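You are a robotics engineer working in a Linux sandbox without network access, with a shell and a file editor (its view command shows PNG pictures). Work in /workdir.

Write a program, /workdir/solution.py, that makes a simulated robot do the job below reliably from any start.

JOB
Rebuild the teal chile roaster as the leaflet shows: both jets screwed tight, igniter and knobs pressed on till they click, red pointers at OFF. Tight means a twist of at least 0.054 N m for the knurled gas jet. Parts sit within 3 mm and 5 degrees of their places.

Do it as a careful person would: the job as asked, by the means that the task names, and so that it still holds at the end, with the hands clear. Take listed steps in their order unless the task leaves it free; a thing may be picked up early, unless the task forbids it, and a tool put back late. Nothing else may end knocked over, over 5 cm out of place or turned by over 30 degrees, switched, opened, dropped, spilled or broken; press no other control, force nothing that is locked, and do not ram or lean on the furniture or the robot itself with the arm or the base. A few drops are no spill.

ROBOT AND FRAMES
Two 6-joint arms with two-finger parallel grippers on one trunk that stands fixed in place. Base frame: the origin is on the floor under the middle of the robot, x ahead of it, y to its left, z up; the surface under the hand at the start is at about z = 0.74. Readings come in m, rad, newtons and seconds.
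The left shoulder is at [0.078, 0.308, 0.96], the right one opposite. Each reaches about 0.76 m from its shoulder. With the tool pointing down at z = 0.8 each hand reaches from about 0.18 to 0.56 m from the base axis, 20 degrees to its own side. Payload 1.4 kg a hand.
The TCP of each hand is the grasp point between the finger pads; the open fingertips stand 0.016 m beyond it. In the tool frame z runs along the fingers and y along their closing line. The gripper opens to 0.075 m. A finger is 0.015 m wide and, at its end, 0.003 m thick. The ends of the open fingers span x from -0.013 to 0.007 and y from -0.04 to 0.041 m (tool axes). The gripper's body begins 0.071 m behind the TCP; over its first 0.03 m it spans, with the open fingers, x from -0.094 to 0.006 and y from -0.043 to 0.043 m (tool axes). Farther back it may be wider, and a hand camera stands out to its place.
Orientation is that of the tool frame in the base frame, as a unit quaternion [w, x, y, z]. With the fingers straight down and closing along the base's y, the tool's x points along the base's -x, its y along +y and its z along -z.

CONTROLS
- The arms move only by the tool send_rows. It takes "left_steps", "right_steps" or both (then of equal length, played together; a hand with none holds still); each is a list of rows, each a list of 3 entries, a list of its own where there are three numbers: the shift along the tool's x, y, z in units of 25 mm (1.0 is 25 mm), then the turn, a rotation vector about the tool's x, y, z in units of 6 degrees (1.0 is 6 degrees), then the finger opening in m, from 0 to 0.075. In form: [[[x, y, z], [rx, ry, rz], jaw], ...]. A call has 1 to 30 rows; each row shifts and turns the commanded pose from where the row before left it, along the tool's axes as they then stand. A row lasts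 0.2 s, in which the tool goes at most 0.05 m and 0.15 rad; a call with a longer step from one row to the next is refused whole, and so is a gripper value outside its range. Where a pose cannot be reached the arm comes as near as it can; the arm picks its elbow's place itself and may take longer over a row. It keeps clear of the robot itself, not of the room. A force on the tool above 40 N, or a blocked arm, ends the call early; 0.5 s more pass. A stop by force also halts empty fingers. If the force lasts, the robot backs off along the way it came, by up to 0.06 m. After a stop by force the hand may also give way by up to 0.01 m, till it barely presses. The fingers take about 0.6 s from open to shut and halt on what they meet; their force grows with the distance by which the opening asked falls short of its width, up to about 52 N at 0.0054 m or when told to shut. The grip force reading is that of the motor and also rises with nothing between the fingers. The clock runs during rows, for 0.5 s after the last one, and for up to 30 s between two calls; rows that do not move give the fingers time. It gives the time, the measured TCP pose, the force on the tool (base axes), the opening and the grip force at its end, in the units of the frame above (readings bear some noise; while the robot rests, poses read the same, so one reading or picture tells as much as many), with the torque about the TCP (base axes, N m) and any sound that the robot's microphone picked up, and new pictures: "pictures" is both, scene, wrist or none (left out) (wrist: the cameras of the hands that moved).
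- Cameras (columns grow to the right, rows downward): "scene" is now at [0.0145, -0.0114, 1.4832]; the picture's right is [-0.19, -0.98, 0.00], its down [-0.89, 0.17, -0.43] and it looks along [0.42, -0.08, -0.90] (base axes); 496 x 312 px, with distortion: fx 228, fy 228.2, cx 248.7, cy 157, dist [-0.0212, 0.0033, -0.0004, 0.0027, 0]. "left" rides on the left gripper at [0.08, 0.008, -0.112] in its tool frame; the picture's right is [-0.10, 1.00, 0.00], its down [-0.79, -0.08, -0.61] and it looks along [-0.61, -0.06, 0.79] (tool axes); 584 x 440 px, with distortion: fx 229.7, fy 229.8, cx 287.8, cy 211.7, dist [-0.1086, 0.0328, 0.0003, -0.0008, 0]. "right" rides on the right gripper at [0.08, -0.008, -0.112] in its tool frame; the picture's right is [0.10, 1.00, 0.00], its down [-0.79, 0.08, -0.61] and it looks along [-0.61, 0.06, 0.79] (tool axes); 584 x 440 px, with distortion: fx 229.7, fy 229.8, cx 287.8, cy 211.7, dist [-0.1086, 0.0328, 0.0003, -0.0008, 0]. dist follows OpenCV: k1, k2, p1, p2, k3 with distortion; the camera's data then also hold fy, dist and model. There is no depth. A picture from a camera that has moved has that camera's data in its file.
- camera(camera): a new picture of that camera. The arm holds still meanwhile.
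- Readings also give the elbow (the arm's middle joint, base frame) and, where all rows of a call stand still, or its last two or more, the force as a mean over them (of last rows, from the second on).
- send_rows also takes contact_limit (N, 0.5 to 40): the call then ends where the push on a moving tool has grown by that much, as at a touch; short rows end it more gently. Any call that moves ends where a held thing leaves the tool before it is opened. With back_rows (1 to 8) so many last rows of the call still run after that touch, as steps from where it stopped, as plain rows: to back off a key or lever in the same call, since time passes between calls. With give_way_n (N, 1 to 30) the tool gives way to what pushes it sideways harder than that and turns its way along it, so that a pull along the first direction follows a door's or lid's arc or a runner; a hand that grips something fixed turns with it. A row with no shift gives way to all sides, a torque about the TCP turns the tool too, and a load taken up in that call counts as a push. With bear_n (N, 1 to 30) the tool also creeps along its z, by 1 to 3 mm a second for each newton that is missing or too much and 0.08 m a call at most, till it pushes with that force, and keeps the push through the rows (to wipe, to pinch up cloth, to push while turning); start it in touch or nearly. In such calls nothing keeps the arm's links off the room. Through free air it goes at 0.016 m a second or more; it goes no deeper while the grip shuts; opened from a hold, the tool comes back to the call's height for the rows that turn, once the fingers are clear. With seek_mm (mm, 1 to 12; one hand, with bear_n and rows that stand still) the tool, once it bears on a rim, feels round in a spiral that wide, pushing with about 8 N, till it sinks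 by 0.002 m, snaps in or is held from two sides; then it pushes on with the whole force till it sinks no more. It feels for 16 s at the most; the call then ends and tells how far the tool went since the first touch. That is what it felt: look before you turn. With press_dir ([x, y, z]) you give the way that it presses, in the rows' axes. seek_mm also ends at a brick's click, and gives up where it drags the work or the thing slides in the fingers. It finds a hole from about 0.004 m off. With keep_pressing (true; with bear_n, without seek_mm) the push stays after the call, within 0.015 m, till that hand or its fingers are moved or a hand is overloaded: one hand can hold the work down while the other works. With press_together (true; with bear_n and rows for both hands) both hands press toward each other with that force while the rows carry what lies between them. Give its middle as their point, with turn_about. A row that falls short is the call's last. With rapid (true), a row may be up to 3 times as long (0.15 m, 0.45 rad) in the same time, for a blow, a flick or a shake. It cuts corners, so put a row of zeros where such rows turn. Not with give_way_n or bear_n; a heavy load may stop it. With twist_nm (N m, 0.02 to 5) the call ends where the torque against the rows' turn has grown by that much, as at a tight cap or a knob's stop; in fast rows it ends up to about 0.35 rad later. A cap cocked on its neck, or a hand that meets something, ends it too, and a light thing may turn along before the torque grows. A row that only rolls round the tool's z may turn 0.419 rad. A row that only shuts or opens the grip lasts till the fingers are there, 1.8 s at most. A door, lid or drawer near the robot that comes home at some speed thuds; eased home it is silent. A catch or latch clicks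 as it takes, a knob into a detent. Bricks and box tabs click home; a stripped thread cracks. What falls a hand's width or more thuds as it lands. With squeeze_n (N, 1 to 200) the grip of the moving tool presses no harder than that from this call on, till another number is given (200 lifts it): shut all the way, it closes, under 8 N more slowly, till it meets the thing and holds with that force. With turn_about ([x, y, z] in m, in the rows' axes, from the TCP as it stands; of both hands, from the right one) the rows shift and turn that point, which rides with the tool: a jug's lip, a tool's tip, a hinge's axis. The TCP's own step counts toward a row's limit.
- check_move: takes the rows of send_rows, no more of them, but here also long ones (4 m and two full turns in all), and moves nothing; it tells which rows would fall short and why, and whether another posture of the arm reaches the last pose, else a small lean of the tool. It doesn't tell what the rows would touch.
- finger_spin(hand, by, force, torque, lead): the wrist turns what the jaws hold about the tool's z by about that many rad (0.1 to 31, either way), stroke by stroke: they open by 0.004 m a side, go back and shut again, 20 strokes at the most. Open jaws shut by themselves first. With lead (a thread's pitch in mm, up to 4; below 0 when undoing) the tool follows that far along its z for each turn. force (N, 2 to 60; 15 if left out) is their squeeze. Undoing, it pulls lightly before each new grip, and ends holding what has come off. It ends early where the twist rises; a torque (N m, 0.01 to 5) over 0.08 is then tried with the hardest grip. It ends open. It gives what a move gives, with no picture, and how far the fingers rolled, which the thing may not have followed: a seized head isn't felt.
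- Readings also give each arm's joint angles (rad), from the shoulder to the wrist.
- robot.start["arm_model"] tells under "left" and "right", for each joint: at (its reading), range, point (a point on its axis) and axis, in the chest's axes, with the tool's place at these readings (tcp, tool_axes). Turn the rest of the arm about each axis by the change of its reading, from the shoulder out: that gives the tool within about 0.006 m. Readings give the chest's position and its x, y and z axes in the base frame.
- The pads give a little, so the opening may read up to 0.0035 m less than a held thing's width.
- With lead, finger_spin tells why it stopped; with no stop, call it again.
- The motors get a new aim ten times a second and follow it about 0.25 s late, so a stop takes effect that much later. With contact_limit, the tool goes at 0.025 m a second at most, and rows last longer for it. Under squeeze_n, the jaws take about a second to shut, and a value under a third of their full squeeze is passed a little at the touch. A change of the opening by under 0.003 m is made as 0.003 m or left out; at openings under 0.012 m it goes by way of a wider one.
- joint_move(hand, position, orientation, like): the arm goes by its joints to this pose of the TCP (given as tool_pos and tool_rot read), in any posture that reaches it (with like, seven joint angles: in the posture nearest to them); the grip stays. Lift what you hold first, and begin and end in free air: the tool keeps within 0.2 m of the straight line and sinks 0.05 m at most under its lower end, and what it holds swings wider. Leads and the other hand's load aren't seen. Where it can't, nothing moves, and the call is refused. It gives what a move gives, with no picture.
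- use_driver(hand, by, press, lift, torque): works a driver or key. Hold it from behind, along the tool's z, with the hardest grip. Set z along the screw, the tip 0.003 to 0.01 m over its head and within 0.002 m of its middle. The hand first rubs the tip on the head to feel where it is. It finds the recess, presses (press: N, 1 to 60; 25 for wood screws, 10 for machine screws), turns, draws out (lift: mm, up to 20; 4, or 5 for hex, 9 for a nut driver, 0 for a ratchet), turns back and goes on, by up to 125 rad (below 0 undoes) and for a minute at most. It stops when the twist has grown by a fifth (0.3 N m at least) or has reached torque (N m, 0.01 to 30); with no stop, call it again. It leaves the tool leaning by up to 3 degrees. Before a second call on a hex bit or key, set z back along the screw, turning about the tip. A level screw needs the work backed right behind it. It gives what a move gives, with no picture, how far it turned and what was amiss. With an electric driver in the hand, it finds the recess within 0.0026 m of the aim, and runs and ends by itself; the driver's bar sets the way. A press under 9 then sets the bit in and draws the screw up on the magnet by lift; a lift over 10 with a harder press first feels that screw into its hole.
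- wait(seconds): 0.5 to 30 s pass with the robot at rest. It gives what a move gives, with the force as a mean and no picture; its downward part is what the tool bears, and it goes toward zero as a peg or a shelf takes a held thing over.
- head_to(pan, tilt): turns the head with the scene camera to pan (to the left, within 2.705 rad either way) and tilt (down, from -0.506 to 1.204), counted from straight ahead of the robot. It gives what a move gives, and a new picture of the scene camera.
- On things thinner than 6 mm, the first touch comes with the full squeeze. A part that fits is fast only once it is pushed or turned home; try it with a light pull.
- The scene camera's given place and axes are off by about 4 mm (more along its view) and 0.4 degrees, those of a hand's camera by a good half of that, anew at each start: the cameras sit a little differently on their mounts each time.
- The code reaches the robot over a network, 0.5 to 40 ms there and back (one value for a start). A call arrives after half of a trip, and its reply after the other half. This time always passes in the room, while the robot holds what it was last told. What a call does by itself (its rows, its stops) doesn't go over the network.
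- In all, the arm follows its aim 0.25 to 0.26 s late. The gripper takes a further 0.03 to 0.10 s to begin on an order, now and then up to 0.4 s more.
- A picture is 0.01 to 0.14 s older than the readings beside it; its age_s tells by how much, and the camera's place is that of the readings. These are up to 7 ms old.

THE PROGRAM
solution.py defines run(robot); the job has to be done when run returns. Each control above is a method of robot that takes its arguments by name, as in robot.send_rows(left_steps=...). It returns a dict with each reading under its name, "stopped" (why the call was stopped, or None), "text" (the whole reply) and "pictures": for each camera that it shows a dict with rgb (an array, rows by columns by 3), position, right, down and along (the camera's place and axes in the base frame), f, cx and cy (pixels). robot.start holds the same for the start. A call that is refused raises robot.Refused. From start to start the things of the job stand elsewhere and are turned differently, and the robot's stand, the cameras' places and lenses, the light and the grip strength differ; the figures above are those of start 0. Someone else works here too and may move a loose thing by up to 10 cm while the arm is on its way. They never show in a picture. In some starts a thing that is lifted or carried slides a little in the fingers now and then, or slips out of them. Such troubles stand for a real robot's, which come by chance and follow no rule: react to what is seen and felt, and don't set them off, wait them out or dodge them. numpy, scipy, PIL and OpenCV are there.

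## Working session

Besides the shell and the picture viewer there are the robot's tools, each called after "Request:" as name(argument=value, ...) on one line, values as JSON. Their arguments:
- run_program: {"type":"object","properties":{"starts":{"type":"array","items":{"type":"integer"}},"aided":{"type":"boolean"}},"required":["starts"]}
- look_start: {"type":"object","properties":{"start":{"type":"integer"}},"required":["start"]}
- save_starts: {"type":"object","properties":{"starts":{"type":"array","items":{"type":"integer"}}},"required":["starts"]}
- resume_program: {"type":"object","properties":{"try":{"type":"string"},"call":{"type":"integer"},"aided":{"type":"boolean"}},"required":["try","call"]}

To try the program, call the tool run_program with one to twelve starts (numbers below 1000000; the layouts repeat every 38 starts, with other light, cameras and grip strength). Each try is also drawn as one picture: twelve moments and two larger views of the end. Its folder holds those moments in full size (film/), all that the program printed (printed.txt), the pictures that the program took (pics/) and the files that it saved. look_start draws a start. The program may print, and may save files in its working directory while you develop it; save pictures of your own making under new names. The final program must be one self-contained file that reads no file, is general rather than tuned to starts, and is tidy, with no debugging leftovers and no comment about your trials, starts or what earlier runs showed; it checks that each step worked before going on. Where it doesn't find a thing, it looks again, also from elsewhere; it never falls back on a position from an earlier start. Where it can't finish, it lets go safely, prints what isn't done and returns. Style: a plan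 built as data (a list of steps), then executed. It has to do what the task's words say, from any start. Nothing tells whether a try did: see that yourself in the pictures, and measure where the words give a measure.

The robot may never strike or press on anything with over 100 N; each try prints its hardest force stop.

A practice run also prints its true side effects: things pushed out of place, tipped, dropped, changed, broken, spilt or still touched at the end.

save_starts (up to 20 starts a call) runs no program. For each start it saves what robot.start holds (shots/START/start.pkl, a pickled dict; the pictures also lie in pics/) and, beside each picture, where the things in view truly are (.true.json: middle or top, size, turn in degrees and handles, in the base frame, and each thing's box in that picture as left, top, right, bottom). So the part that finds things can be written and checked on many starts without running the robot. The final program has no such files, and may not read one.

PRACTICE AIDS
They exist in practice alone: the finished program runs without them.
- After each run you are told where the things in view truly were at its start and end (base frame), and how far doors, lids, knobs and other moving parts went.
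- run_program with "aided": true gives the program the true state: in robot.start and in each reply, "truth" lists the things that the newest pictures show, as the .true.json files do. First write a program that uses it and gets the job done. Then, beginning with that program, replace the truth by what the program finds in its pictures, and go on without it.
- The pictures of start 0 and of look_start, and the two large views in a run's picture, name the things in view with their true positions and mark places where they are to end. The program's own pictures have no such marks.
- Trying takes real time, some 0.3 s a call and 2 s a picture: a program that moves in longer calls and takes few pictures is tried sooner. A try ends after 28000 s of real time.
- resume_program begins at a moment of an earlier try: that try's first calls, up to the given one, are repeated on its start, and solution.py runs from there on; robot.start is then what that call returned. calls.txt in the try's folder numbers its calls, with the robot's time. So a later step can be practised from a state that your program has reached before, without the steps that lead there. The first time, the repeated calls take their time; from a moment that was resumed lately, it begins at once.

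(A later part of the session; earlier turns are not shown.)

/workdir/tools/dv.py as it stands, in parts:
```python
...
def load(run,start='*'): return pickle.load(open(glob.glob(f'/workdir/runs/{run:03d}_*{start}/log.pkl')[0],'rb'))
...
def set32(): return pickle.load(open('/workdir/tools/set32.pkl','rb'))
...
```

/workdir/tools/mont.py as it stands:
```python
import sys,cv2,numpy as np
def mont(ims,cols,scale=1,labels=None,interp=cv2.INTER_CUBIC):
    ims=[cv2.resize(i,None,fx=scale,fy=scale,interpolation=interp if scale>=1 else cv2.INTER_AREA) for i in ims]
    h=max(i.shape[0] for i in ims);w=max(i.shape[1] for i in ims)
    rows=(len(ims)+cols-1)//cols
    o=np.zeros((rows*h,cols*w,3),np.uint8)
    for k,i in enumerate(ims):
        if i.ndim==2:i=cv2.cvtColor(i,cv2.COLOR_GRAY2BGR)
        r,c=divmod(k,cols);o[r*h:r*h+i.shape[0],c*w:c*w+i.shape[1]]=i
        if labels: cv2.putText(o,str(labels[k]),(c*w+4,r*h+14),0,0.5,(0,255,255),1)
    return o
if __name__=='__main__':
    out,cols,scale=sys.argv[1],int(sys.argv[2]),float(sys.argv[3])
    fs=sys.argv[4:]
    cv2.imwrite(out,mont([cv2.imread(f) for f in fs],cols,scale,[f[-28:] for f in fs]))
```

```bash
cd /workdir; cat src/60*.py src/70*.py src/80*.py
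```

```text
# ------------------------------------------------------------- calibration

LANDMARKS = (ROASTER, BOARD, STAND)


class Calibration:
    """A Kalman filter over the errors of both arms' readings and the landmarks' places.

    An arm's errors are joint offsets, a shift of its base, a shift and a turn of
    its tool, and a local rest that fades as the arm moves on."""

    LOCAL = np.r_[0.9, 0.9, 0.9, np.radians([0.4, 0.4, 0.2])]
    ARM = np.r_[np.radians([0.5, 0.5, 0.7, 3.5, 2.2, 2.8]), 4, 4, 5, 2, 2, 4, [0.007] * 3, LOCAL]
    STATES = dict(zip(("left", "right", *LANDMARKS), np.split(np.arange(51), (21, 42, 45, 48))))

    def __init__(self):
        self.state, self.covariance, self.last_q = np.zeros(51), np.zeros((51, 51)), {}
        for side in SHOULDER:
            # In the usual working posture, the base's shift makes up for the offsets.
            factors = np.eye(21)
            factors[6:9, :6] = -forward(side, np.array([0, -0.9, 1.2, 1.27, 0, 0]))[1][:3]
            factors *= self.ARM
            self.covariance[np.ix_(*[self.STATES[side]] * 2)] = factors @ factors.T

    def place(self, landmark):
        x, y, yaw = self.state[self.STATES[landmark]]
        return at(x, y, landmark.level, np.degrees(yaw))

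    def put(self, landmark, pose, shift, turn):
        """Start again from this pose of a landmark, good to so many mm and degrees."""
        states = self.STATES[landmark]
        self.state[states] = *pose[:2, 3], np.radians(yaw_of(pose))
        self.covariance[states, :] = self.covariance[:, states] = 0
        self.doubt(landmark, shift, turn)

    def doubt(self, landmark, shift, turn):
        states = self.STATES[landmark]
        self.covariance[states, states] += np.array([shift, shift, np.radians(turn)]) ** 2

    def errors(self, side):
        offsets, shift, tool, local = np.split(self.state[self.STATES[side]], (6, 9, 15))
        return offsets, frame(tool[:3], tool[3:]), local + np.r_[shift, 0, 0, 0]

    def pose(self, side, q):
        """Where the hand truly is at these readings of the joints."""
        offsets, tool, rest = self.errors(side)
        return nudge(forward(side, q + offsets)[0] @ tool, rest)

    def angles(self, side, poses, least_bend):
        offsets, tool, rest = self.errors(side)
        return inverse(side, nudge(poses, -rest) @ inv(tool), least_bend) - offsets

    def moved_to(self, side, q):
        """Let the local error fade. A nearly straight arm's readings count for little."""
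        keep = np.exp(-norm(q - self.last_q.get(side, q + 9)) / 0.5)
        local = self.STATES[side][-6:]
        self.state[local] *= keep
        self.covariance[local, :] *= keep
        self.covariance[:, local] *= keep
        size = self.LOCAL * (1 + np.array([8, 8, 8, 2, 2, 2]) * ramp(q[2], 0.85, 0.25) ** 2)
        self.covariance[local, local] += (1 - keep ** 2) * size ** 2
        self.last_q[side] = q

    def sensitivity(self, side, q, point, landmark=None):
        """How the twist by which a thing at this point seems off depends on the state."""
        T, J = forward(side, q + self.errors(side)[0])
        lever = np.eye(6)
        lever[:3, 3:] = np.cross(np.eye(3), point - T[:3, 3]).T
        H = np.zeros((6, 51))
        H[:, self.STATES[side]] = -lever @ np.hstack(
            [J, np.eye(6, 3), np.kron(np.eye(2), T[:3, :3]), np.eye(6)])
        if landmark:
            H[[0, 1, 5], self.STATES[landmark]] = 1
        return H

    def spread(self, H):
        return H @ self.covariance @ H.T + spread(0.3, 0.3, 0.1, 0.1)

    def update(self, H, seen, information):
        """Take in the twist by which a landmark seemed off its expected pose."""
        noise = inv(information + 1e-3 * inv(self.spread(H))) + spread(0.1, 0.1, 0.03, 0.03)
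        gain = self.covariance @ H.T @ inv(H @ self.covariance @ H.T + noise)
        self.state += gain @ seen
        self.covariance -= gain @ H @ self.covariance
        self.covariance = (self.covariance + self.covariance.T) / 2


# ------------------------------------------------------------------ an arm

TRAVEL_HEIGHT = 845.0    # nothing of the hand or its load goes lower between two places
EASY_BEND = 0.85         # an elbow that is bent less reads badly and may stall
DITHER = np.outer([1, -0.85, 0.7, -0.55, 0.4, -0.25, 0.1, 0], [12, 16, -16, 16, 16, 16]) / 1000


class Arm:
    """Moves one arm between true poses, through its joint angles."""

    def __init__(self, robot, side, calibration):
        self.robot, self.side, self.calibration = robot, side, calibration
        self.take(robot.start)
        self.mount = inv(forward(side, self.q)[0]) @ camera_pose(robot.start["pictures"][side])
        self.lens_shift = np.zeros(3)
        self.command = self.q     # the joint angles last asked for
        self.bias = np.zeros(6)   # by how much they lead the readings at rest
        self.jaw = 75.0           # the opening asked for
        self.load, self.held, self.weight = None, np.eye(4), 0.0    # a part, its pose in the hand

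    def take(self, reply):
        read = frame(1000 * np.array(reply[self.side + "_tool_pos"]))
        w, x, y, z = reply[self.side + "_tool_rot"]
        read[:3, :3] = Rotation.from_quat([x, y, z, w]).as_matrix()
        self.reply, self.q = reply, inverse(self.side, read)
        self.width = 1000 * reply[self.side + "_width"]

    @property
    def pose(self):
        return self.calibration.pose(self.side, self.q)

    def heading(self, point):
        return np.degrees(np.arctan2(*(point - SHOULDER[self.side])[1::-1]))

    def angles(self, poses, least_bend=LOW[2]):
        return self.calibration.angles(self.side, poses, least_bend)

    def strain(self, poses):
        """A cost for each pose that grows near the arm's limits and is infinite beyond them."""
        q = self.angles(poses, 0.0)
        margin = np.minimum(q - LOW, HIGH - q).min(-1)
        bend = np.minimum(q[..., 2], inverse(self.side, poses)[..., 2])
        cost = 100 * np.maximum(0, 1.05 - bend) ** 2 + 300 * np.maximum(0, 0.22 - margin) ** 2
        return np.where((margin > 0.03) & (bend > LOW[2]), cost, np.inf)

    def aim(self, pose, force=(0, 0, 0), least_bend=LOW[2]):
        """The joint angles to ask for, for the hand to carry its load at a pose and push so."""
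        q = np.clip(self.angles(pose, least_bend), LOW, HIGH)
        lift = np.array([0, 0, self.weight])
        wrench = np.r_[lift + force, np.cross(pose[:3, :3] @ self.held[:3, 3], lift)]
        return q + self.bias + forward(self.side, q)[1].T @ wrench / STIFFNESS

    def play(self, path, **options):
        """Send one row for each set of joint angles."""
        for first in range(0, len(path), 30):
            rows, pose = [], forward(self.side, self.command)[0]
            for self.command in np.clip(path[first:first + 30], LOW - 0.03, HIGH + 0.01):
                step = inv(pose) @ forward(self.side, self.command)[0]
                pose = pose @ step
                turn = Rotation.from_matrix(step[:3, :3]).as_rotvec(degrees=True)
                rows.append([(step[:3, 3] / 25).tolist(), (turn / 6).tolist(), self.jaw / 1000])
            self.take(self.robot.send_rows(**{self.side + "_steps": rows}, **options))
            if self.reply["stopped"]:
                self.command = self.q
                raise Trouble(f"the {self.side} arm stopped: {self.reply['stopped']}")

    def paced(self, path, pace):
        """Rows through these joint angles at up to so many mm a row, easing in and out."""
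        path = np.array([self.command, *path])
        poses = [forward(self.side, q)[0] for q in path]
        steps = np.array([twist(b, a) for a, b in zip(poses, poses[1:])])
        costs = np.max([norm(steps[:, :3]), 320 * norm(steps[:, 3:]),
                        250 * abs(np.diff(path, axis=0)).max(1)], 0) / pace
        marks = np.r_[0, np.cumsum(costs + 1e-6)]
        count = int(np.ceil(marks[-1])) + 2
        speeds = np.minimum(1, np.minimum(np.arange(count), np.arange(count)[::-1]) * 0.4 + 0.3)
        times = np.cumsum(speeds) / speeds.sum() * marks[-1]
        return np.transpose([np.interp(times, marks, joint) for joint in path.T])

    def follow(self, path, pace=40.0):
        self.play(self.paced(path, pace))

    def straight(self, start, end):
        """Joint angles along a line. Where it rises, the elbow is not stretched further."""
        lower = min(start, end, key=lambda pose: pose[2, 3])
        upright = norm(twist(end, start)[:2]) < 3
        least_bend = min(EASY_BEND, self.angles(lower)[2] - 0.15) if upright else 0
        step = twist(end, start)
        count = int(max(norm(step[:3]) / 15, norm(step[3:]) / 0.06)) + 1
        return [self.aim(nudge(start, step * k / count), least_bend=max(LOW[2], least_bend))
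                for k in range(1, count + 1)]

    def line(self, pose, pace=25.0):
        self.follow(self.straight(self.pose, pose), pace)

    def outline(self):
        """Points on the hand and its load, in the tool frame."""
        load = [carry(self.held, points_on(self.load.kind.shape, 12))] if self.load else []
        return np.vstack([*hand_points(round(self.width)), *load])

    def travel(self, pose, relief):
        """Go straight up, across above everything on the way, and straight down to the pose."""
        points, floor = self.outline(), TRAVEL_HEIGHT

        def aloft(T):
            return raised(T, max(0, floor - carry(T, points)[:, 2].min()))

        def eased(T):
            return self.calibration.pose(self.side, self.angles(aloft(T), EASY_BEND))

        for floor in np.arange(floor, 1000, 12):
            q0, q1 = self.angles(eased(self.pose)), self.angles(eased(pose))
            across = np.array([eased(self.calibration.pose(self.side, q))
                               for q in np.linspace(q0, q1, int(abs(q1 - q0).max() / 0.05) + 2)])
            if relief.clearance(across, points, 22).min() > 20:
                break
        self.follow(self.straight(self.pose, aloft(self.pose)) + [self.aim(T) for T in across]
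                    + self.straight(aloft(pose), pose))

    def settle(self, pose, within=0.6, tries=4, point=(0, 0, 0)):
        """Shake the joints' friction off and correct until a point of the hand is in place."""
        for k in range(tries):
            self.play(self.aim(pose) + DITHER if k else
                      [*self.paced([self.aim(pose)], 20)[:-1], *self.aim(pose) + DITHER])
            lag = np.clip(self.angles(pose), LOW, HIGH) - self.q
            self.bias = np.clip(self.bias + (0.5 if k else 0.8) * lag, -0.08, 0.08)
            error = carry(pose, point) - carry(self.pose, point)
            if norm(error[:2]) < within and abs(error[2]) < 2 * within:
                break

    def relax(self):
        """Stop pushing and carrying, so that the arm does not spring when it lets go."""
        self.weight = 0.0
        self.follow([self.q + self.bias], 20)

    def grip(self, opening, **options):
        self.jaw = float(np.clip(opening, 0, 75))
        self.play([self.command], **options)

    def shoot(self, bodies):
        picture = self.robot.camera(camera=self.side)["pictures"][self.side]
        self.q = inverse(self.side, camera_pose(picture) @ inv(self.mount))
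        self.calibration.moved_to(self.side, self.q)
        shot = Shot(picture, None)
        self.locate(shot, bodies)
        return shot

    def locate(self, shot, bodies):
        """Give a shot the camera's pose and the bodies in view, as they are known by now."""
        hand = self.pose
        load = [(self.load.kind.shape, hand @ self.held)] if self.load else []
        shot.pose = hand @ frame(self.lens_shift) @ self.mount
        shot.bodies = [(hand_shape(round(self.width)), hand), *load, *bodies]

    def spread_at(self, point):
        """The covariance with which the camera tells the pose of a thing at this point."""
        return self.calibration.spread(self.calibration.sensitivity(self.side, self.q, point))


# --------------------------------------------------------------- the bench

class Bench:
    """Both arms, and what is known about the things on the table."""

    def __init__(self, robot):
        self.robot = robot
        self.calibration = Calibration()
        self.arms = [Arm(robot, side, self.calibration) for side in ("left", "right")]
        self.fitted = []       # (part, pose on the roaster)

    @property
    def roaster(self):
        return self.calibration.roaster

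    def park(self, arm):
        sign = np.sign(SHOULDER[arm.side][1])
        pose = hand_pose((250, 450 * sign, 960), 40 * sign, 10)
        if norm(arm.pose[:3, 3] - pose[:3, 3]) > 60:
            arm.travel(pose)

    def use(self, arm):
        """Get the other arm out of this one's way."""
        self.park(self.arms[arm is self.arms[0]])
        return arm

    def viewpoint(self, arm, point, distance, turns=range(-90, 91, 15)):
        """A pose from which the hand camera looks down on a point, clear of the fingers."""
        ray = np.array([-0.27, 0, 0.96])
        heading = np.degrees(np.arctan2(*(point - SHOULDER[arm.side])[1::-1]))
        options = []
        for turn, lean, back in itertools.product(turns, range(0, 61, 4), (0, 30, 60, 120)):
            pose = hand_pose((0, 0, 0), heading, lean) @ at(0, 0, 0, -turn)
            sight = pose[:3, :3] @ ray
            pose[:3, 3] = point - (distance + back) * sight - pose[:3, :3] @ arm.mount[:3, 3]
            cost = np.degrees(np.arccos(-sight[2])) + 0.2 * abs(turn) + 0.2 * back
            options.append((cost, pose))
        for _, pose in sorted(options, key=lambda option: option[0]):
            if arm.aloft(pose)[2, 3] < pose[2, 3] + 45 and arm.margin(pose) > 0.05:
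                return pose
        raise Trouble("no view of the place can be reached")

    def look(self, arm, point, distance, **options):
        self.use(arm).travel(self.viewpoint(arm, point, distance, **options))
        arm.play([arm.command])
        return self.shoot(arm)

    def shoot(self, arm):
        return arm.shoot([(part.shape, self.roaster @ pose) for part, pose in self.fitted])

    def sight_roaster(self, arm, shot):
        """Correct the calibration by the roaster in this picture, and the shot with it."""
        calibration, hand = self.calibration, arm.pose
        calibration.doubt_roaster(0.2, 0.05)
        H = calibration.roaster_sensitivity(arm.side, arm.read)
        doubt = calibration.spread(H)
        fit = fit_edges(shot, ROASTER, self.roaster, 4 * doubt, (5, 3, 2, 2))
        if fit.score < 0.55:
            starts = ROASTER.candidates(shot, self.roaster, 50, 5, (-6, -3, 0, 3, 6), 5)
            loose = 4 * doubt + spread(10, 1, 0.2, 3)
            fit = max([fit] + [fit_edges(shot, ROASTER, start, loose, (10, 8, 6, 4, 3, 2, 2))
                               for start in starts], key=lambda fit: fit.score)
        seen = twist(fit.pose, self.roaster)
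        note("roaster", shot, ROASTER, fit, seen)
        if fit.score < 0.4 or fit.count < 60:
            return False
        if seen @ inv(doubt) @ seen > 30:
            calibration.doubt_roaster(norm(seen[:2]), abs(np.degrees(seen[5])))
        calibration.update(H, seen, fit.information / 4)
        correction = arm.pose @ inv(hand)
        shot.pose = correction @ shot.pose
        own = 1 + len(arm.load)
        shot.bodies[:own] = [(shape, correction @ pose) for shape, pose in shot.bodies[:own]]
        return True

    def survey_roaster(self, arm):
        for distance, turns in ((240, range(-90, 91, 15)), (300, (-60, 60)), (200, (-30, 30))):
            shot = self.look(arm, carry(self.roaster, (-30, 0, 0)), distance, turns=turns)
            if self.sight_roaster(arm, shot):
                return shot
        raise Trouble("the roaster can't be made out")

    def find_roaster(self):
        for arm in self.arms:
            self.park(arm)
        for pan, tilt in ((0, 0.95), (0.3, 0.8), (-0.3, 0.8)):
            picture = self.robot.head_to(pan=pan, tilt=tilt)["pictures"]["scene"]
            shot, fits = Shot(picture, camera_pose(picture)), []
            for yaw in (0, 180):
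                guess = at(540, 0, ROASTER_TOP, yaw)
                guess = ROASTER.candidates(shot, guess, (200, 260), 12, (-5, 5), 1)[0]
                guess = ROASTER.candidates(shot, guess, 16, 4, range(-15, 16, 3), 1)[0]
                fits.append(fit_edges(shot, ROASTER, guess, spread(10, 2, 0.5, 5), (4, 3, 2, 2)))
            fit = max(fits, key=lambda fit: fit.score)
            if fit.score > 0.35:
                return self.calibration.move_roaster(fit.pose, 8, 1)
        raise Trouble("the roaster isn't in sight")

    def place_lens(self, arm):
        """Measure where the hand camera sits, by its own fingers over the bare table."""
        sign = np.sign(SHOULDER[arm.side][1])
        for y in (300, 360, 240):
            self.use(arm).travel(hand_pose((260, y * sign, 910), -90 * sign))
            shot, hand = self.shoot(arm), arm.pose
            fit = fit_edges(shot, Fingers(arm.width), hand, spread(3, 3, 0.01, 0.01), (10, 6, 4, 2, 2))
            note("fingers", shot, None, fit, (inv(fit.pose) @ hand)[:3, 3])
            if fit.score > 0.75:
                arm.lens_shift += (inv(fit.pose) @ hand)[:3, 3]
                return
        raise Trouble(f"the {arm.side} fingers can't be made out")

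    def drag(self, arm, shift):
        """Pull what the hand holds along the table, building up the force that it takes."""
        goal, force = frame(shift) @ arm.pose, 9.0
        for _ in range(14):
            left = (goal - arm.pose)[:3, 3] * (1, 1, 0)
            if left @ shift < 8 * norm(shift):
                break
            way = left / norm(left)
            aim = frame(-way * max(0, norm(left) - 20)) @ goal
            arm.follow([arm.pushing(aim, way * force + (0, 0, 6))], 15)
            force = np.clip(force + 0.15 * (aim - arm.pose)[:3, 3] @ way, 0, 17)
        note("drag", arm.pose, twist(arm.pose, goal), force, arm.width, arm.reply[arm.side + "_wrist_force"])
        arm.relax()

    def roaster_grasp(self, arm):
        """A grasp on the fitting that is nearest to the robot on the roaster's middle line."""
        yaw, sign = yaw_of(self.roaster), -np.sign(SHOULDER[arm.side][1])
        if abs(yaw) < 90:
            point, yaw, width = (*SOCKET, 1.0), 45 * sign, 18.8
        else:
            point, yaw, width = (42.6, 0, 0.5), wrap(yaw + 180) + 90 * sign, 4.8
        for lean in range(0, 50, 3):
            grasp = pinch(carry(self.roaster, point), yaw, lean)
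            if arm.margin(raised(grasp, 20)) > 0.1:
                return inv(self.roaster) @ grasp, width
        raise Trouble("the roaster is out of reach")

    def bring_roaster(self):
        """Slide the roaster straight in, to where upright hands can work on it."""
        arm = self.arms[int(self.roaster[1, 3] < 20)]
        lane = carry(self.roaster, (-32, 0, 0))[1]
        goal = 345 if abs(yaw_of(self.roaster)) < 90 else 320
        for _ in range(7):
            if self.roaster[0, 3] < goal + 15:
                return
            grasp, width = self.roaster_grasp(arm)
            arm.jaw = width + 14
            self.use(arm).travel(raised(self.roaster @ grasp, 20), low=True)
            arm.settle(raised(self.roaster @ grasp, 20), tries=1)
            self.sight_roaster(arm, self.shoot(arm))
            arm.line(self.roaster @ grasp)
            arm.settle(self.roaster @ grasp, within=1.5, tries=2)
            arm.grip(0, squeeze_n=200)
            start = arm.pose
            if abs(arm.width - width) < 4:
                length = min(100, self.roaster[0, 3] - goal + 4)
                try:
                    self.drag(arm, np.array([-length, np.clip(lane - start[1, 3], -10, 10), 0]))
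                except Trouble as trouble:
                    note("drag", trouble)
            self.calibration.move_roaster(frame((arm.pose - start)[:3, 3]) @ self.roaster, 6, 3)
            arm.grip(width + 14)
            arm.line(raised(arm.pose, 35))
            if not self.sight_roaster(arm, self.shoot(arm)):
                self.survey_roaster(arm)
        raise Trouble("the roaster can't be brought within reach")
```

```bash
cd /workdir; cat tools/dv.py tools/build.py tools/pr.sh tools/mkset.py; ls; ls runs | tail -20
```

```text
"""dev helpers around core"""
import sys; sys.path.insert(0,'/workdir/tools')
from core import *
import core, pickle, glob, time, os
from mont import mont
np.set_printoptions(precision=1,suppress=True,linewidth=170)
def save(f,im): cv2.imwrite('/workdir/v/'+f,im[...,::-1])
def load(run,start='*'): return pickle.load(open(glob.glob(f'/workdir/runs/{run:03d}_*{start}/log.pkl')[0],'rb'))
def fmt(T): return '(%.1f %.1f %.1f | yaw %.1f tilt %.1f)'%(*T[:3,3],yaw_of(T),tilt_of(T))
def fmtw(d): return '(%.1f %.1f %.1f | %.1f %.1f %.1f)'%(*d[:3],*np.degrees(d[3:]))
def true_roaster(truth):
    t=[t for t in truth if t['name']=='chile roaster'][0]
    return at(t['centre'][0]*1000,t['centre'][1]*1000,800,t['yaw']+90)@at(23,0,0)
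def dots(im,px,col,scale,r=6):
    for q in px:
        if np.isfinite(q).all() and abs(q).max()<2000: cv2.circle(im,tuple((((q+.5)*scale-.5)*8).round().astype(int)),r,col,-1,cv2.LINE_AA,3)
def big(shot,scale=2,gamma=0.75): return cv2.resize((255*(shot.rgb/255.)**gamma).astype(np.uint8),None,fx=scale,fy=scale,interpolation=cv2.INTER_CUBIC)
def draw(shot,model,pose,scale=2,im=None):
    im=big(shot,scale) if im is None else im
    P,px,n,off,w=model.measure(shot,pose,2); ok=(w>0.2)&(abs(off)<1)
    dots(im,px[ok],(0,255,0),scale); dots(im,px[~ok],(255,0,0),scale); return im
def wire(shot,shape,pose,scale=2,im=None,col=(255,0,255),step=2,hide=True):
    im=big(shot,scale) if im is None else im
    P=carry(pose,np.vstack([s.edges(carry(inv(pose),shot.eye),step) for s in shape])[:,:3])
    if hide:
        r=P-shot.eye; P=P[cast([(shape,pose)],shot.eye,r/norm(r)[:,None])[0]>norm(r)-0.5]
    dots(im,shot.project(P),col,scale,5); return im
def crop(im,shot,p,half,scale):
    c=((shot.project(p)+.5)*scale).astype(int); h=int(half*scale)
    im=cv2.copyMakeBorder(im,4*h,4*h,4*h,4*h,cv2.BORDER_CONSTANT); c=np.clip(c,-2*h,[im.shape[1]-6*h,im.shape[0]-6*h])+4*h
    return im[c[1]-h:c[1]+h,c[0]-h:c[0]+h]
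class Fake:
    def __init__(s,start): s.start=start

class Rec:
    """records calls, keeps truth, numbers calls"""
    def __init__(s,robot): s._r=robot; s.start=robot.start; s.log=[('start',{},robot.start)]; s.n=0; s.truth=list(robot.start.get('truth') or []); s.t=0; s.notes=[]
    def __getstate__(s): return dict(start=s.start,n=s.n,truth=s.truth,t=s.t)
    def __setstate__(s,d): s.__dict__.update(d); s.log=[]; s.notes=[]
    def __getattr__(s,name):
        if name.startswith('_'): raise AttributeError(name)
        if name=='Refused': return s._r.Refused
        def f(**k):
            r=getattr(s._r,name)(**k); s.n+=1; s.log.append((name,k,r)); s.t=r.get('time_s',s.t)
            if r.get('truth'): s.truth=r['truth']
            extra=' | '.join(l for l in r['text'].split('\n') if l.strip() and not l.startswith(('left_','right_','chest','time_s','head pan','left joints','right joints')))
            if extra and name not in('camera','head_to') or r.get('stopped'): print(f'   #{s.n} t{s.t:.0f} {name}: {extra[:400]}')
            return r
        return f
REC=[None]
def say(*a): print(f'#{REC[0].n} t{REC[0].t:.0f}',*a,flush=True)
def _note(tag,*a):
    rec=REC[0]
    if len(a)>=3 and isinstance(a[2],Fit):
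        shot,model,fit=a[:3]; say(tag,fmt(fit.pose),'score %.2f n %d'%(fit.score,fit.count),*[fmtw(x) if isinstance(x,np.ndarray) and x.shape==(6,) else x for x in a[3:]])
        keep(tag,shot,fit.pose)
    else: say(tag,*[fmt(x) if isinstance(x,np.ndarray) and x.shape==(4,4) else fmtw(x) if isinstance(x,np.ndarray) and x.shape==(6,) else '%.2f'%x if isinstance(x,float) else x for x in a])
def keep(tag,shot,pose=None,**k):
    rec=REC[0]
    rec.notes.append(dict(tag=tag,n=rec.n,pic=dict(rgb=shot.rgb,f=shot.focal[0],fy=shot.focal[1],cx=shot.centre[0],cy=shot.centre[1],dist=shot.dist),cam=shot.pose.copy(),bodies=list(shot.bodies),pose=pose,truth=rec.truth,**k))
core.note=_note
def reshot(n): return Shot(n['pic'],n['cam'],n['bodies'])
def notes(run,start='*'): return pickle.load(open(glob.glob(f'/workdir/runs/{run:03d}_*{start}/notes.pkl')[0],'rb'))
def begin(robot,state=None):
    if state:
        b=pickle.load(open(glob.glob('/workdir/runs/'+state)[0],'rb')); b.robot._r=robot; REC[0]=b.robot; return b
    REC[0]=Rec(robot); return Bench(REC[0])
def mark(b,tag=''):
    pickle.dump(b,open(f'state{REC[0].n}.pkl','wb')); say('== checkpoint',tag)
def end():
    rec=REC[0]; pickle.dump(rec.notes,open('notes.pkl','wb'))
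    pickle.dump([(n,k,{a:b for a,b in r.items() if a!='pictures'}) for n,k,r in rec.log],open('log.pkl','wb'))
def things(name): return [t for t in REC[0].truth if t['name']==name]
def show(arm,tag,T=None):
    r=arm.reply; h=arm.side; J=forward(h,arm.q)[1]; W=np.linalg.solve(J.T,STIFFNESS*(arm.command-arm.bias-arm.q))
    say(tag,h,fmt(arm.pose),'' if T is None else 'err '+fmtw(twist(arm.pose,T)),'F',np.array(r.get(h+'_mean force',r[h+'_wrist_force'])),'Fk',W[:3],'Tz',r[h+'_torque'][2],'w %.1f'%arm.width,'g',r[h+'_grip_force'])
def plane(shot,T,xr,yr,res=0.2,step=10,gamma=0.6,vertical=False):
    """picture laid on the x-y plane of T (or its x-z plane), x to the right, y/z up, with a grid"""
    xs=np.arange(xr[0],xr[1],res); ys=np.arange(yr[1],yr[0],-res); X,Y=np.meshgrid(xs,ys)
    P=np.stack([X,0*X,Y] if vertical else [X,Y,0*X],-1)
    im=cv2.remap((255*(shot.rgb/255.)**gamma).astype(np.uint8),shot.project(carry(T,P)).astype(np.float32),None,cv2.INTER_CUBIC); o=im.copy()
    for x in np.arange(np.ceil(xr[0]/step)*step,xr[1],step):
        c=int(round((x-xr[0])/res)); cv2.line(o,(c,0),(c,len(ys)),(0,0,255)); [cv2.putText(k,'%d'%x,(c+1,10),0,.35,(0,0,255)) for k in(o,im)]
    for y in np.arange(np.ceil(yr[0]/step)*step,yr[1],step):
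        c=int(round((yr[1]-y)/res)); cv2.line(o,(0,c),(len(xs),c),(0,0,255)); [cv2.putText(k,'%d'%y,(0,c-1),0,.35,(0,0,255)) for k in(o,im)]
    return cv2.addWeighted(im,.75,o,.25,0)
def facing(shot,p):
    """frame at p whose x-z plane faces the camera"""
    d=np.array(p)-shot.eye; return at(*p,np.degrees(np.arctan2(d[1],d[0]))-90)
def tpose(t): return at(*(1000*np.array(t['centre'])),t['yaw'])
def nearest(name,p): 
    c=things(name)
    return min(c,key=lambda t:norm(1000*np.array(t['centre'])-p)) if c else None
def tshow(b,name,p):
    t=nearest(name,np.array(p))
    if t is None: return say(name,'not in truth')
    TR=[x for x in REC[0].truth if x['name']=='chile roaster']
    TR=true_roaster(TR) if TR else b.roaster
    say('   truth',name,1000*np.array(t['centre']),'yaw',t['yaw'],'tilt',t['tilt'],'z',t['foot_top_z'],'size',t['size'],'| on roaster',carry(inv(TR),1000*np.array(t['centre'])),'roaster',fmt(TR))
def snap(b,arm,tag,name=None):
    s=b.shoot(arm); keep(tag,s,arm.pose,width=arm.width)
    if name: tshow(b,name,arm.pose[:3,3])
    return s
def resync(arm):
    q=Rotation.from_matrix(arm.read[:3,:3]).as_quat()
    arm.take(arm.robot.joint_move(hand=arm.side,position=(arm.read[:3,3]/1000).tolist(),orientation=[q[3],*q[:3]]))
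    arm.command=arm.q
def dmont(run,out,idx=None,half=110,scale=2,cols=4,p=(0,0,10),start='*'):
    N=notes(run,start); ims=[];lab=[]
    for i,n in enumerate(N):
        if idx is not None and i not in idx: continue
        if idx is None and n['tag']=='roaster': continue
        s=reshot(n); ims.append(crop(big(s,scale),s,carry(s.bodies[0][1],p),half,scale)[...,::-1]); lab.append(f"{i} {n['tag']} #{n['n']}")
    cv2.imwrite('/workdir/v/'+out,mont(ims,cols,1,lab))
def spin(b,arm,P,total0=0):
    """P(z,yaw); returns when tight"""
    mid=np.degrees(np.arctan2(*(P(0,0)[:3,3]-SHOULDER[arm.side])[1::-1])); cur=mid; total=total0; hits=0
    while total<1400:
        z=max(3.5,6-total/360)
        arm.grip(23)
        arm.follow([arm.angles(P(z,y))+arm.bias for y in np.linspace(cur,mid+100,20)],46); cur=mid+100
        arm.settle(P(z,cur),within=1.2,tries=2)
        arm.grip(0,squeeze_n=20)
        while cur>mid-90:
            d=min(cur-(mid-100),max(20,980-total))
            arm.play([arm.angles(P(z,y))+arm.bias for y in np.linspace(cur,cur-d,int(d/7.5)+2)[1:]]); cur-=d; total+=d
            tz=arm.reply[arm.side+'_torque'][2]; lag=(arm.command-arm.bias-arm.q)[5]*1000
            say('spin %.0f Tz %.2f lag %.1f w %.1f'%(total,tz,lag,arm.width),fmtw(twist(arm.pose,P(z,cur))))
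            hits=hits+1 if (tz-0.045)/0.16+(lag-7)/16>1.1 else 0
            if hits==2: arm.relax(); arm.grip(23); return True
    return False
def lower(arm,P,zs,amp=0.5):
    for z in zs:
        arm.play(arm.angles(P(z))+arm.bias+amp*DITHER); show(arm,f'z{z}',P(0))
def layout(s):
    import json
    out={}
    for f in sorted(glob.glob(f'/workdir/shots/{s}/pics/*.true.json')):
        d=json.load(open(f)); d=d if isinstance(d,list) else d['things']
        for t in d: out[(t['name'],tuple(t['centre']))]=t
    return list(out.values())
def xpick(b,arm,name,W,opening,sq=40,up=25):
    arm.jaw=opening; b.use(arm).travel(raised(W,up)); arm.settle(raised(W,up),tries=1); snap(b,arm,'above')
    arm.line(W); arm.settle(W,within=1,tries=2); show(arm,'at',W)
    arm.grip(0,squeeze_n=sq); show(arm,'gripped',W); snap(b,arm,'gripped',name)
    arm.line(raised(W,40)); arm.settle(raised(W,40),tries=1); arm.play([arm.command]*3); show(arm,'lifted',raised(W,40)); snap(b,arm,'lifted',name)
def xput(b,arm,name,P,hover,offsets,depth=-3):
    """P(z,d) hand pose"""
    arm.travel(P(hover+10,(0,0))); arm.settle(P(hover+10,(0,0)),tries=2); b.sight_roaster(arm,snap(b,arm,'over',name))
    for d in offsets:
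        arm.line(P(hover,d)); arm.settle(P(hover,d),tries=2); snap(b,arm,'hover',name)
        for z in np.linspace(hover,depth,4)[1:]: arm.play(arm.angles(P(z,d))+arm.bias+0.6*DITHER)
        show(arm,f'down {d}',P(0,(0,0))); snap(b,arm,f'down{d}',name)
def xrelease(b,arm,name,opening):
    T=arm.pose; arm.follow([arm.angles(T)+arm.bias],20); arm.grip(opening); arm.line(raised(T,30)); snap(b,arm,'released',name); mark(b,name)
KINDS={'knurled gas jet':'JET','spark igniter':'IGNITER','burner body':'BURNER','large flame ring':'LARGE_RING','large flame cover':'LARGE_COVER','small flame ring':'SMALL_RING','small flame cover':'SMALL_COVER','pan support':'SUPPORT','gas knob':'KNOB','roasting screen':'SCREEN'}
def kind_of(t): return getattr(core,KINDS[t['name']])
def part_pose(t):
    c=1000*np.array(t['centre']); n=t['name']; h={'knurled gas jet':16,'spark igniter':32,'burner body':43,'large flame cover':12,'pan support':77,'gas knob':28,'roasting screen':36}.get(n,14)
    if n=='spark igniter' and t['tilt']>45: return at(*c,t['yaw'])@frame(w=(0,np.pi/2,0))@at(0,0,-16)
    T=at(*c,t['yaw'])@at(0,0,-h/2)
    if n=='pan support': return T@at(0,0,0,180)@at(-19.5,0,0)
    if n=='roasting screen': return T@at(-36,0,0)
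    return T@at(0,0,0,90)
def set32(): return pickle.load(open('/workdir/tools/set32.pkl','rb'))
def setshot(o): return Shot(o['pic'],o['cam'],[(hand_shape(o['width']),o['hand'])] if 'hand' in o else [])
import glob,sys
src=''.join(open(f).read() for f in sorted(glob.glob('/workdir/src/*.py')))
open('/workdir/tools/core.py','w').write(src)
if 'final' in sys.argv: open('/workdir/solution.py','w').write(src.rstrip()+'\n')
print(src.count('\n'),'lines')
#!/bin/bash
cat /workdir/runs/$1*/printed.txt | sed 's/\(right\|left\) ([^)]*)//; s/size.*on roaster/R/; s/ roaster (.*//' | cut -c1-${2:-200}
import sys; sys.path.insert(0,'/workdir/tools')
from dv import *
D=pickle.load(open('/workdir/tools/d32.pkl','rb')); out=[]
for s,d in D.items():
    for o in pickle.load(open(f'/workdir/tools/b32_{s}.pkl','rb')):
        n=d['notes'][o['i']]
        out.append(dict(s=s,side=o['side'],tag=o['tag'],pic=n['pic'],hand=o['true'],cam=o['true']@o['handcam'],width=n.get('width',75),truth=d['truth'],read=o['read'],noise=o['noise'],target=n.get('target'),score=o['score']))
    n=d['notes'][0]; out.append(dict(s=s,side='scene',tag='scene',pic=n['pic'],cam=n['cam'],truth=d['truth'],target=None))
pickle.dump(out,open('/workdir/tools/set32.pkl','wb'))
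print(len(out)); print({t['name']:(t['size'],t['foot_top_z']) for d in D.values() for t in d['truth'] if t['name'] not in KINDS})
pics
runs
shots
solution.py
src
src_old
start0
tools
v
022_start2
023_start2
024_start2
025_start2
026_start2
027_start2
028_start2
029_start2
030_start2
031_start2
032_start1
032_start11
032_start12
032_start17
032_start4
032_start6
032_start7
032_start9
033_start1
033_start6
```

View /workdir/start0/pics/000_scene.png

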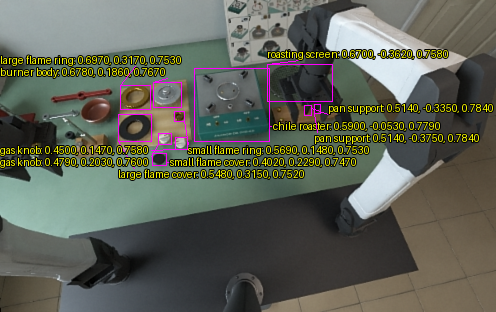

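```bash
cd /workdir; cat > /tmp/a.py <<'E'
import pickle, numpy as np, cv2, sys
sys.path.insert(0,'tools')
from mont import mont
S=pickle.load(open('tools/set32.pkl','rb'))
for i,o in enumerate(S):
    if o['s'] in(1,6): print(i,o['s'],o['side'],o['tag'],np.round(o['cam'][:3,3]), np.round(o['cam'][:3,2],2), o['target'] if o['target'] is None else (o['target']['name'] if isinstance(o['target'],dict) else o['target']))
idx=[i for i,o in enumerate(S) if o['tag']=='survey' and o['s'] in (1,6)][:6]
cv2.imwrite('v/a.png',mont([S[i]['pic']['rgb'][...,::-1] for i in idx],3,1,[str(i) for i in idx]))
print([ (t['name'],t['centre'],t['size']) for t in S[0]['truth']])
E
python /tmp/a.py; cat tools/mont.py
```

```text
0 1 left roaster [466.  93. 945.] [ 0.75 -0.52 -0.4 ] None
1 1 left roaster [530. 108. 973.] [ 0.25 -0.8  -0.55] None
2 1 left survey [482. 282. 963.] [ 0.77 -0.07 -0.63] None
3 1 left survey [ 358.  271. 1000.] [ 0.62 -0.1  -0.78] None
4 1 left close [578. 348. 821.] [ 1.    0.03 -0.06] large flame ring
5 1 left close [460. 352. 900.] [ 0.72  0.03 -0.7 ] large flame cover
6 1 left close [493. 209. 879.] [ 0.82 -0.24 -0.52] small flame ring
7 1 left close [325. 338. 899.] [ 0.61  0.04 -0.79] small flame cover
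8 1 left close [445. 213. 920.] [ 0.63 -0.21 -0.75] gas knob
9 1 left close [420. 267. 921.] [ 0.61 -0.11 -0.78] gas knob
10 1 right roaster [462. -85. 943.] [ 0.78  0.49 -0.38] None
11 1 right roaster [ 521. -106.  968.] [ 0.26  0.78 -0.57] None
12 1 right survey [ 368. -259. 1010.] [ 0.61  0.11 -0.79] None
13 1 right survey [ 471. -318.  966.] [ 0.84  0.01 -0.55] None
14 1 right close [ 399. -207.  931.] [ 0.58  0.21 -0.79] knurled gas jet
15 1 right close [ 435. -207.  925.] [ 0.63  0.21 -0.75] knurled gas jet
16 1 right close [ 365. -272.  958.] [ 0.61  0.11 -0.79] spark igniter
17 1 right close [ 427. -286.  970.] [ 0.67  0.07 -0.74] pan support
18 1 right close [ 426. -318.  972.] [ 0.67  0.01 -0.74] pan support
19 1 scene scene [  27.    0. 1495.] [ 0.58  0.   -0.81] None
32 6 left roaster [396.  64. 963.] [ 0.81 -0.53 -0.25] None
33 6 left roaster [458.  98. 991.] [ 0.29 -0.76 -0.57] None
34 6 left survey [421. 300. 946.] [ 0.89 -0.1  -0.44] None
35 6 left survey [328. 279. 981.] [ 0.56 -0.13 -0.82] None
36 6 left close [488. 368. 836.] [ 0.95  0.06 -0.3 ] large flame ring
37 6 left close [401. 368. 894.] [ 0.67  0.03 -0.74] large flame cover
38 6 left close [397. 286. 889.] [ 0.65 -0.14 -0.75] small flame cover
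39 6 left close [412. 237. 898.] [ 0.72 -0.24 -0.65] gas knob
40 6 right roaster [ 449. -101.  956.] [ 0.77  0.48 -0.41] None
41 6 right roaster [ 486. -105.  983.] [ 0.19  0.74 -0.64] None
42 6 right survey [ 353. -251. 1012.] [ 0.6   0.1  -0.79] None
43 6 right survey [ 460. -307.  969.] [ 0.84  0.02 -0.54] None
44 6 right close [ 332. -207.  931.] [ 0.56  0.24 -0.79] knurled gas jet
45 6 right close [ 376. -201.  934.] [ 0.57  0.23 -0.79] knurled gas jet
46 6 right close [ 412. -225.  935.] [ 0.59  0.18 -0.79] spark igniter
47 6 right close [ 376. -282.  973.] [ 0.6   0.08 -0.8 ] pan support
48 6 right close [ 378. -312.  977.] [ 0.61  0.02 -0.79] pan support
49 6 scene scene [  27.   -0. 1495.] [ 0.58 -0.   -0.81] None
[('chile roaster', [0.61, 0.001, 0.779], [0.25, 0.296, 0.077]), ('burner body', [0.763, 0.207, 0.767], [0.112, 0.112, 0.043]), ('large flame ring', [0.718, 0.36, 0.753], [0.112, 0.112, 0.014]), ('large flame cover', [0.548, 0.365, 0.752], [0.12, 0.12, 0.012]), ('small flame ring', [0.6, 0.181, 0.753], [0.038, 0.036, 0.014]), ('small flame cover', [0.401, 0.355, 0.747], [0.044, 0.044, 0.014]), ('pan support', [0.514, -0.285, 0.784], [0.062, 0.008, 0.077]), ('pan support', [0.514, -0.325, 0.784], [0.062, 0.008, 0.077]), ('pan support', [0.514, -0.365, 0.784], [0.062, 0.008, 0.077]), ('pan support', [0.514, -0.405, 0.784], [0.062, 0.008, 0.077]), ('roasting screen', [0.672, -0.3, 0.758], [0.272, 0.2, 0.036]), ('knurled gas jet', [0.472, -0.185, 0.77], [0.015, 0.015, 0.016]), ('knurled gas jet', [0.518, -0.185, 0.77], [0.015, 0.015, 0.016]), ('spark igniter', [0.443, -0.264, 0.746], [0.012, 0.012, 0.032]), ('gas knob', [0.524, 0.19, 0.76], [0.04, 0.038, 0.028]), ('gas knob', [0.495, 0.259, 0.76], [0.04, 0.038, 0.028]), ('parts stand', [0.495, -0.295, 0.751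], [0.27, 0.085, 0.022])]
import sys,cv2,numpy as np
def mont(ims,cols,scale=1,labels=None,interp=cv2.INTER_CUBIC):
    ims=[cv2.resize(i,None,fx=scale,fy=scale,interpolation=interp if scale>=1 else cv2.INTER_AREA) for i in ims]
    h=max(i.shape[0] for i in ims);w=max(i.shape[1] for i in ims)
    rows=(len(ims)+cols-1)//cols
    o=np.zeros((rows*h,cols*w,3),np.uint8)
    for k,i in enumerate(ims):
        if i.ndim==2:i=cv2.cvtColor(i,cv2.COLOR_GRAY2BGR)
        r,c=divmod(k,cols);o[r*h:r*h+i.shape[0],c*w:c*w+i.shape[1]]=i
        if labels: cv2.putText(o,str(labels[k]),(c*w+4,r*h+14),0,0.5,(0,255,255),1)
    return o
if __name__=='__main__':
    out,cols,scale=sys.argv[1],int(sys.argv[2]),float(sys.argv[3])
    fs=sys.argv[4:]
    cv2.imwrite(out,mont([cv2.imread(f) for f in fs],cols,scale,[f[-28:] for f in fs]))
```

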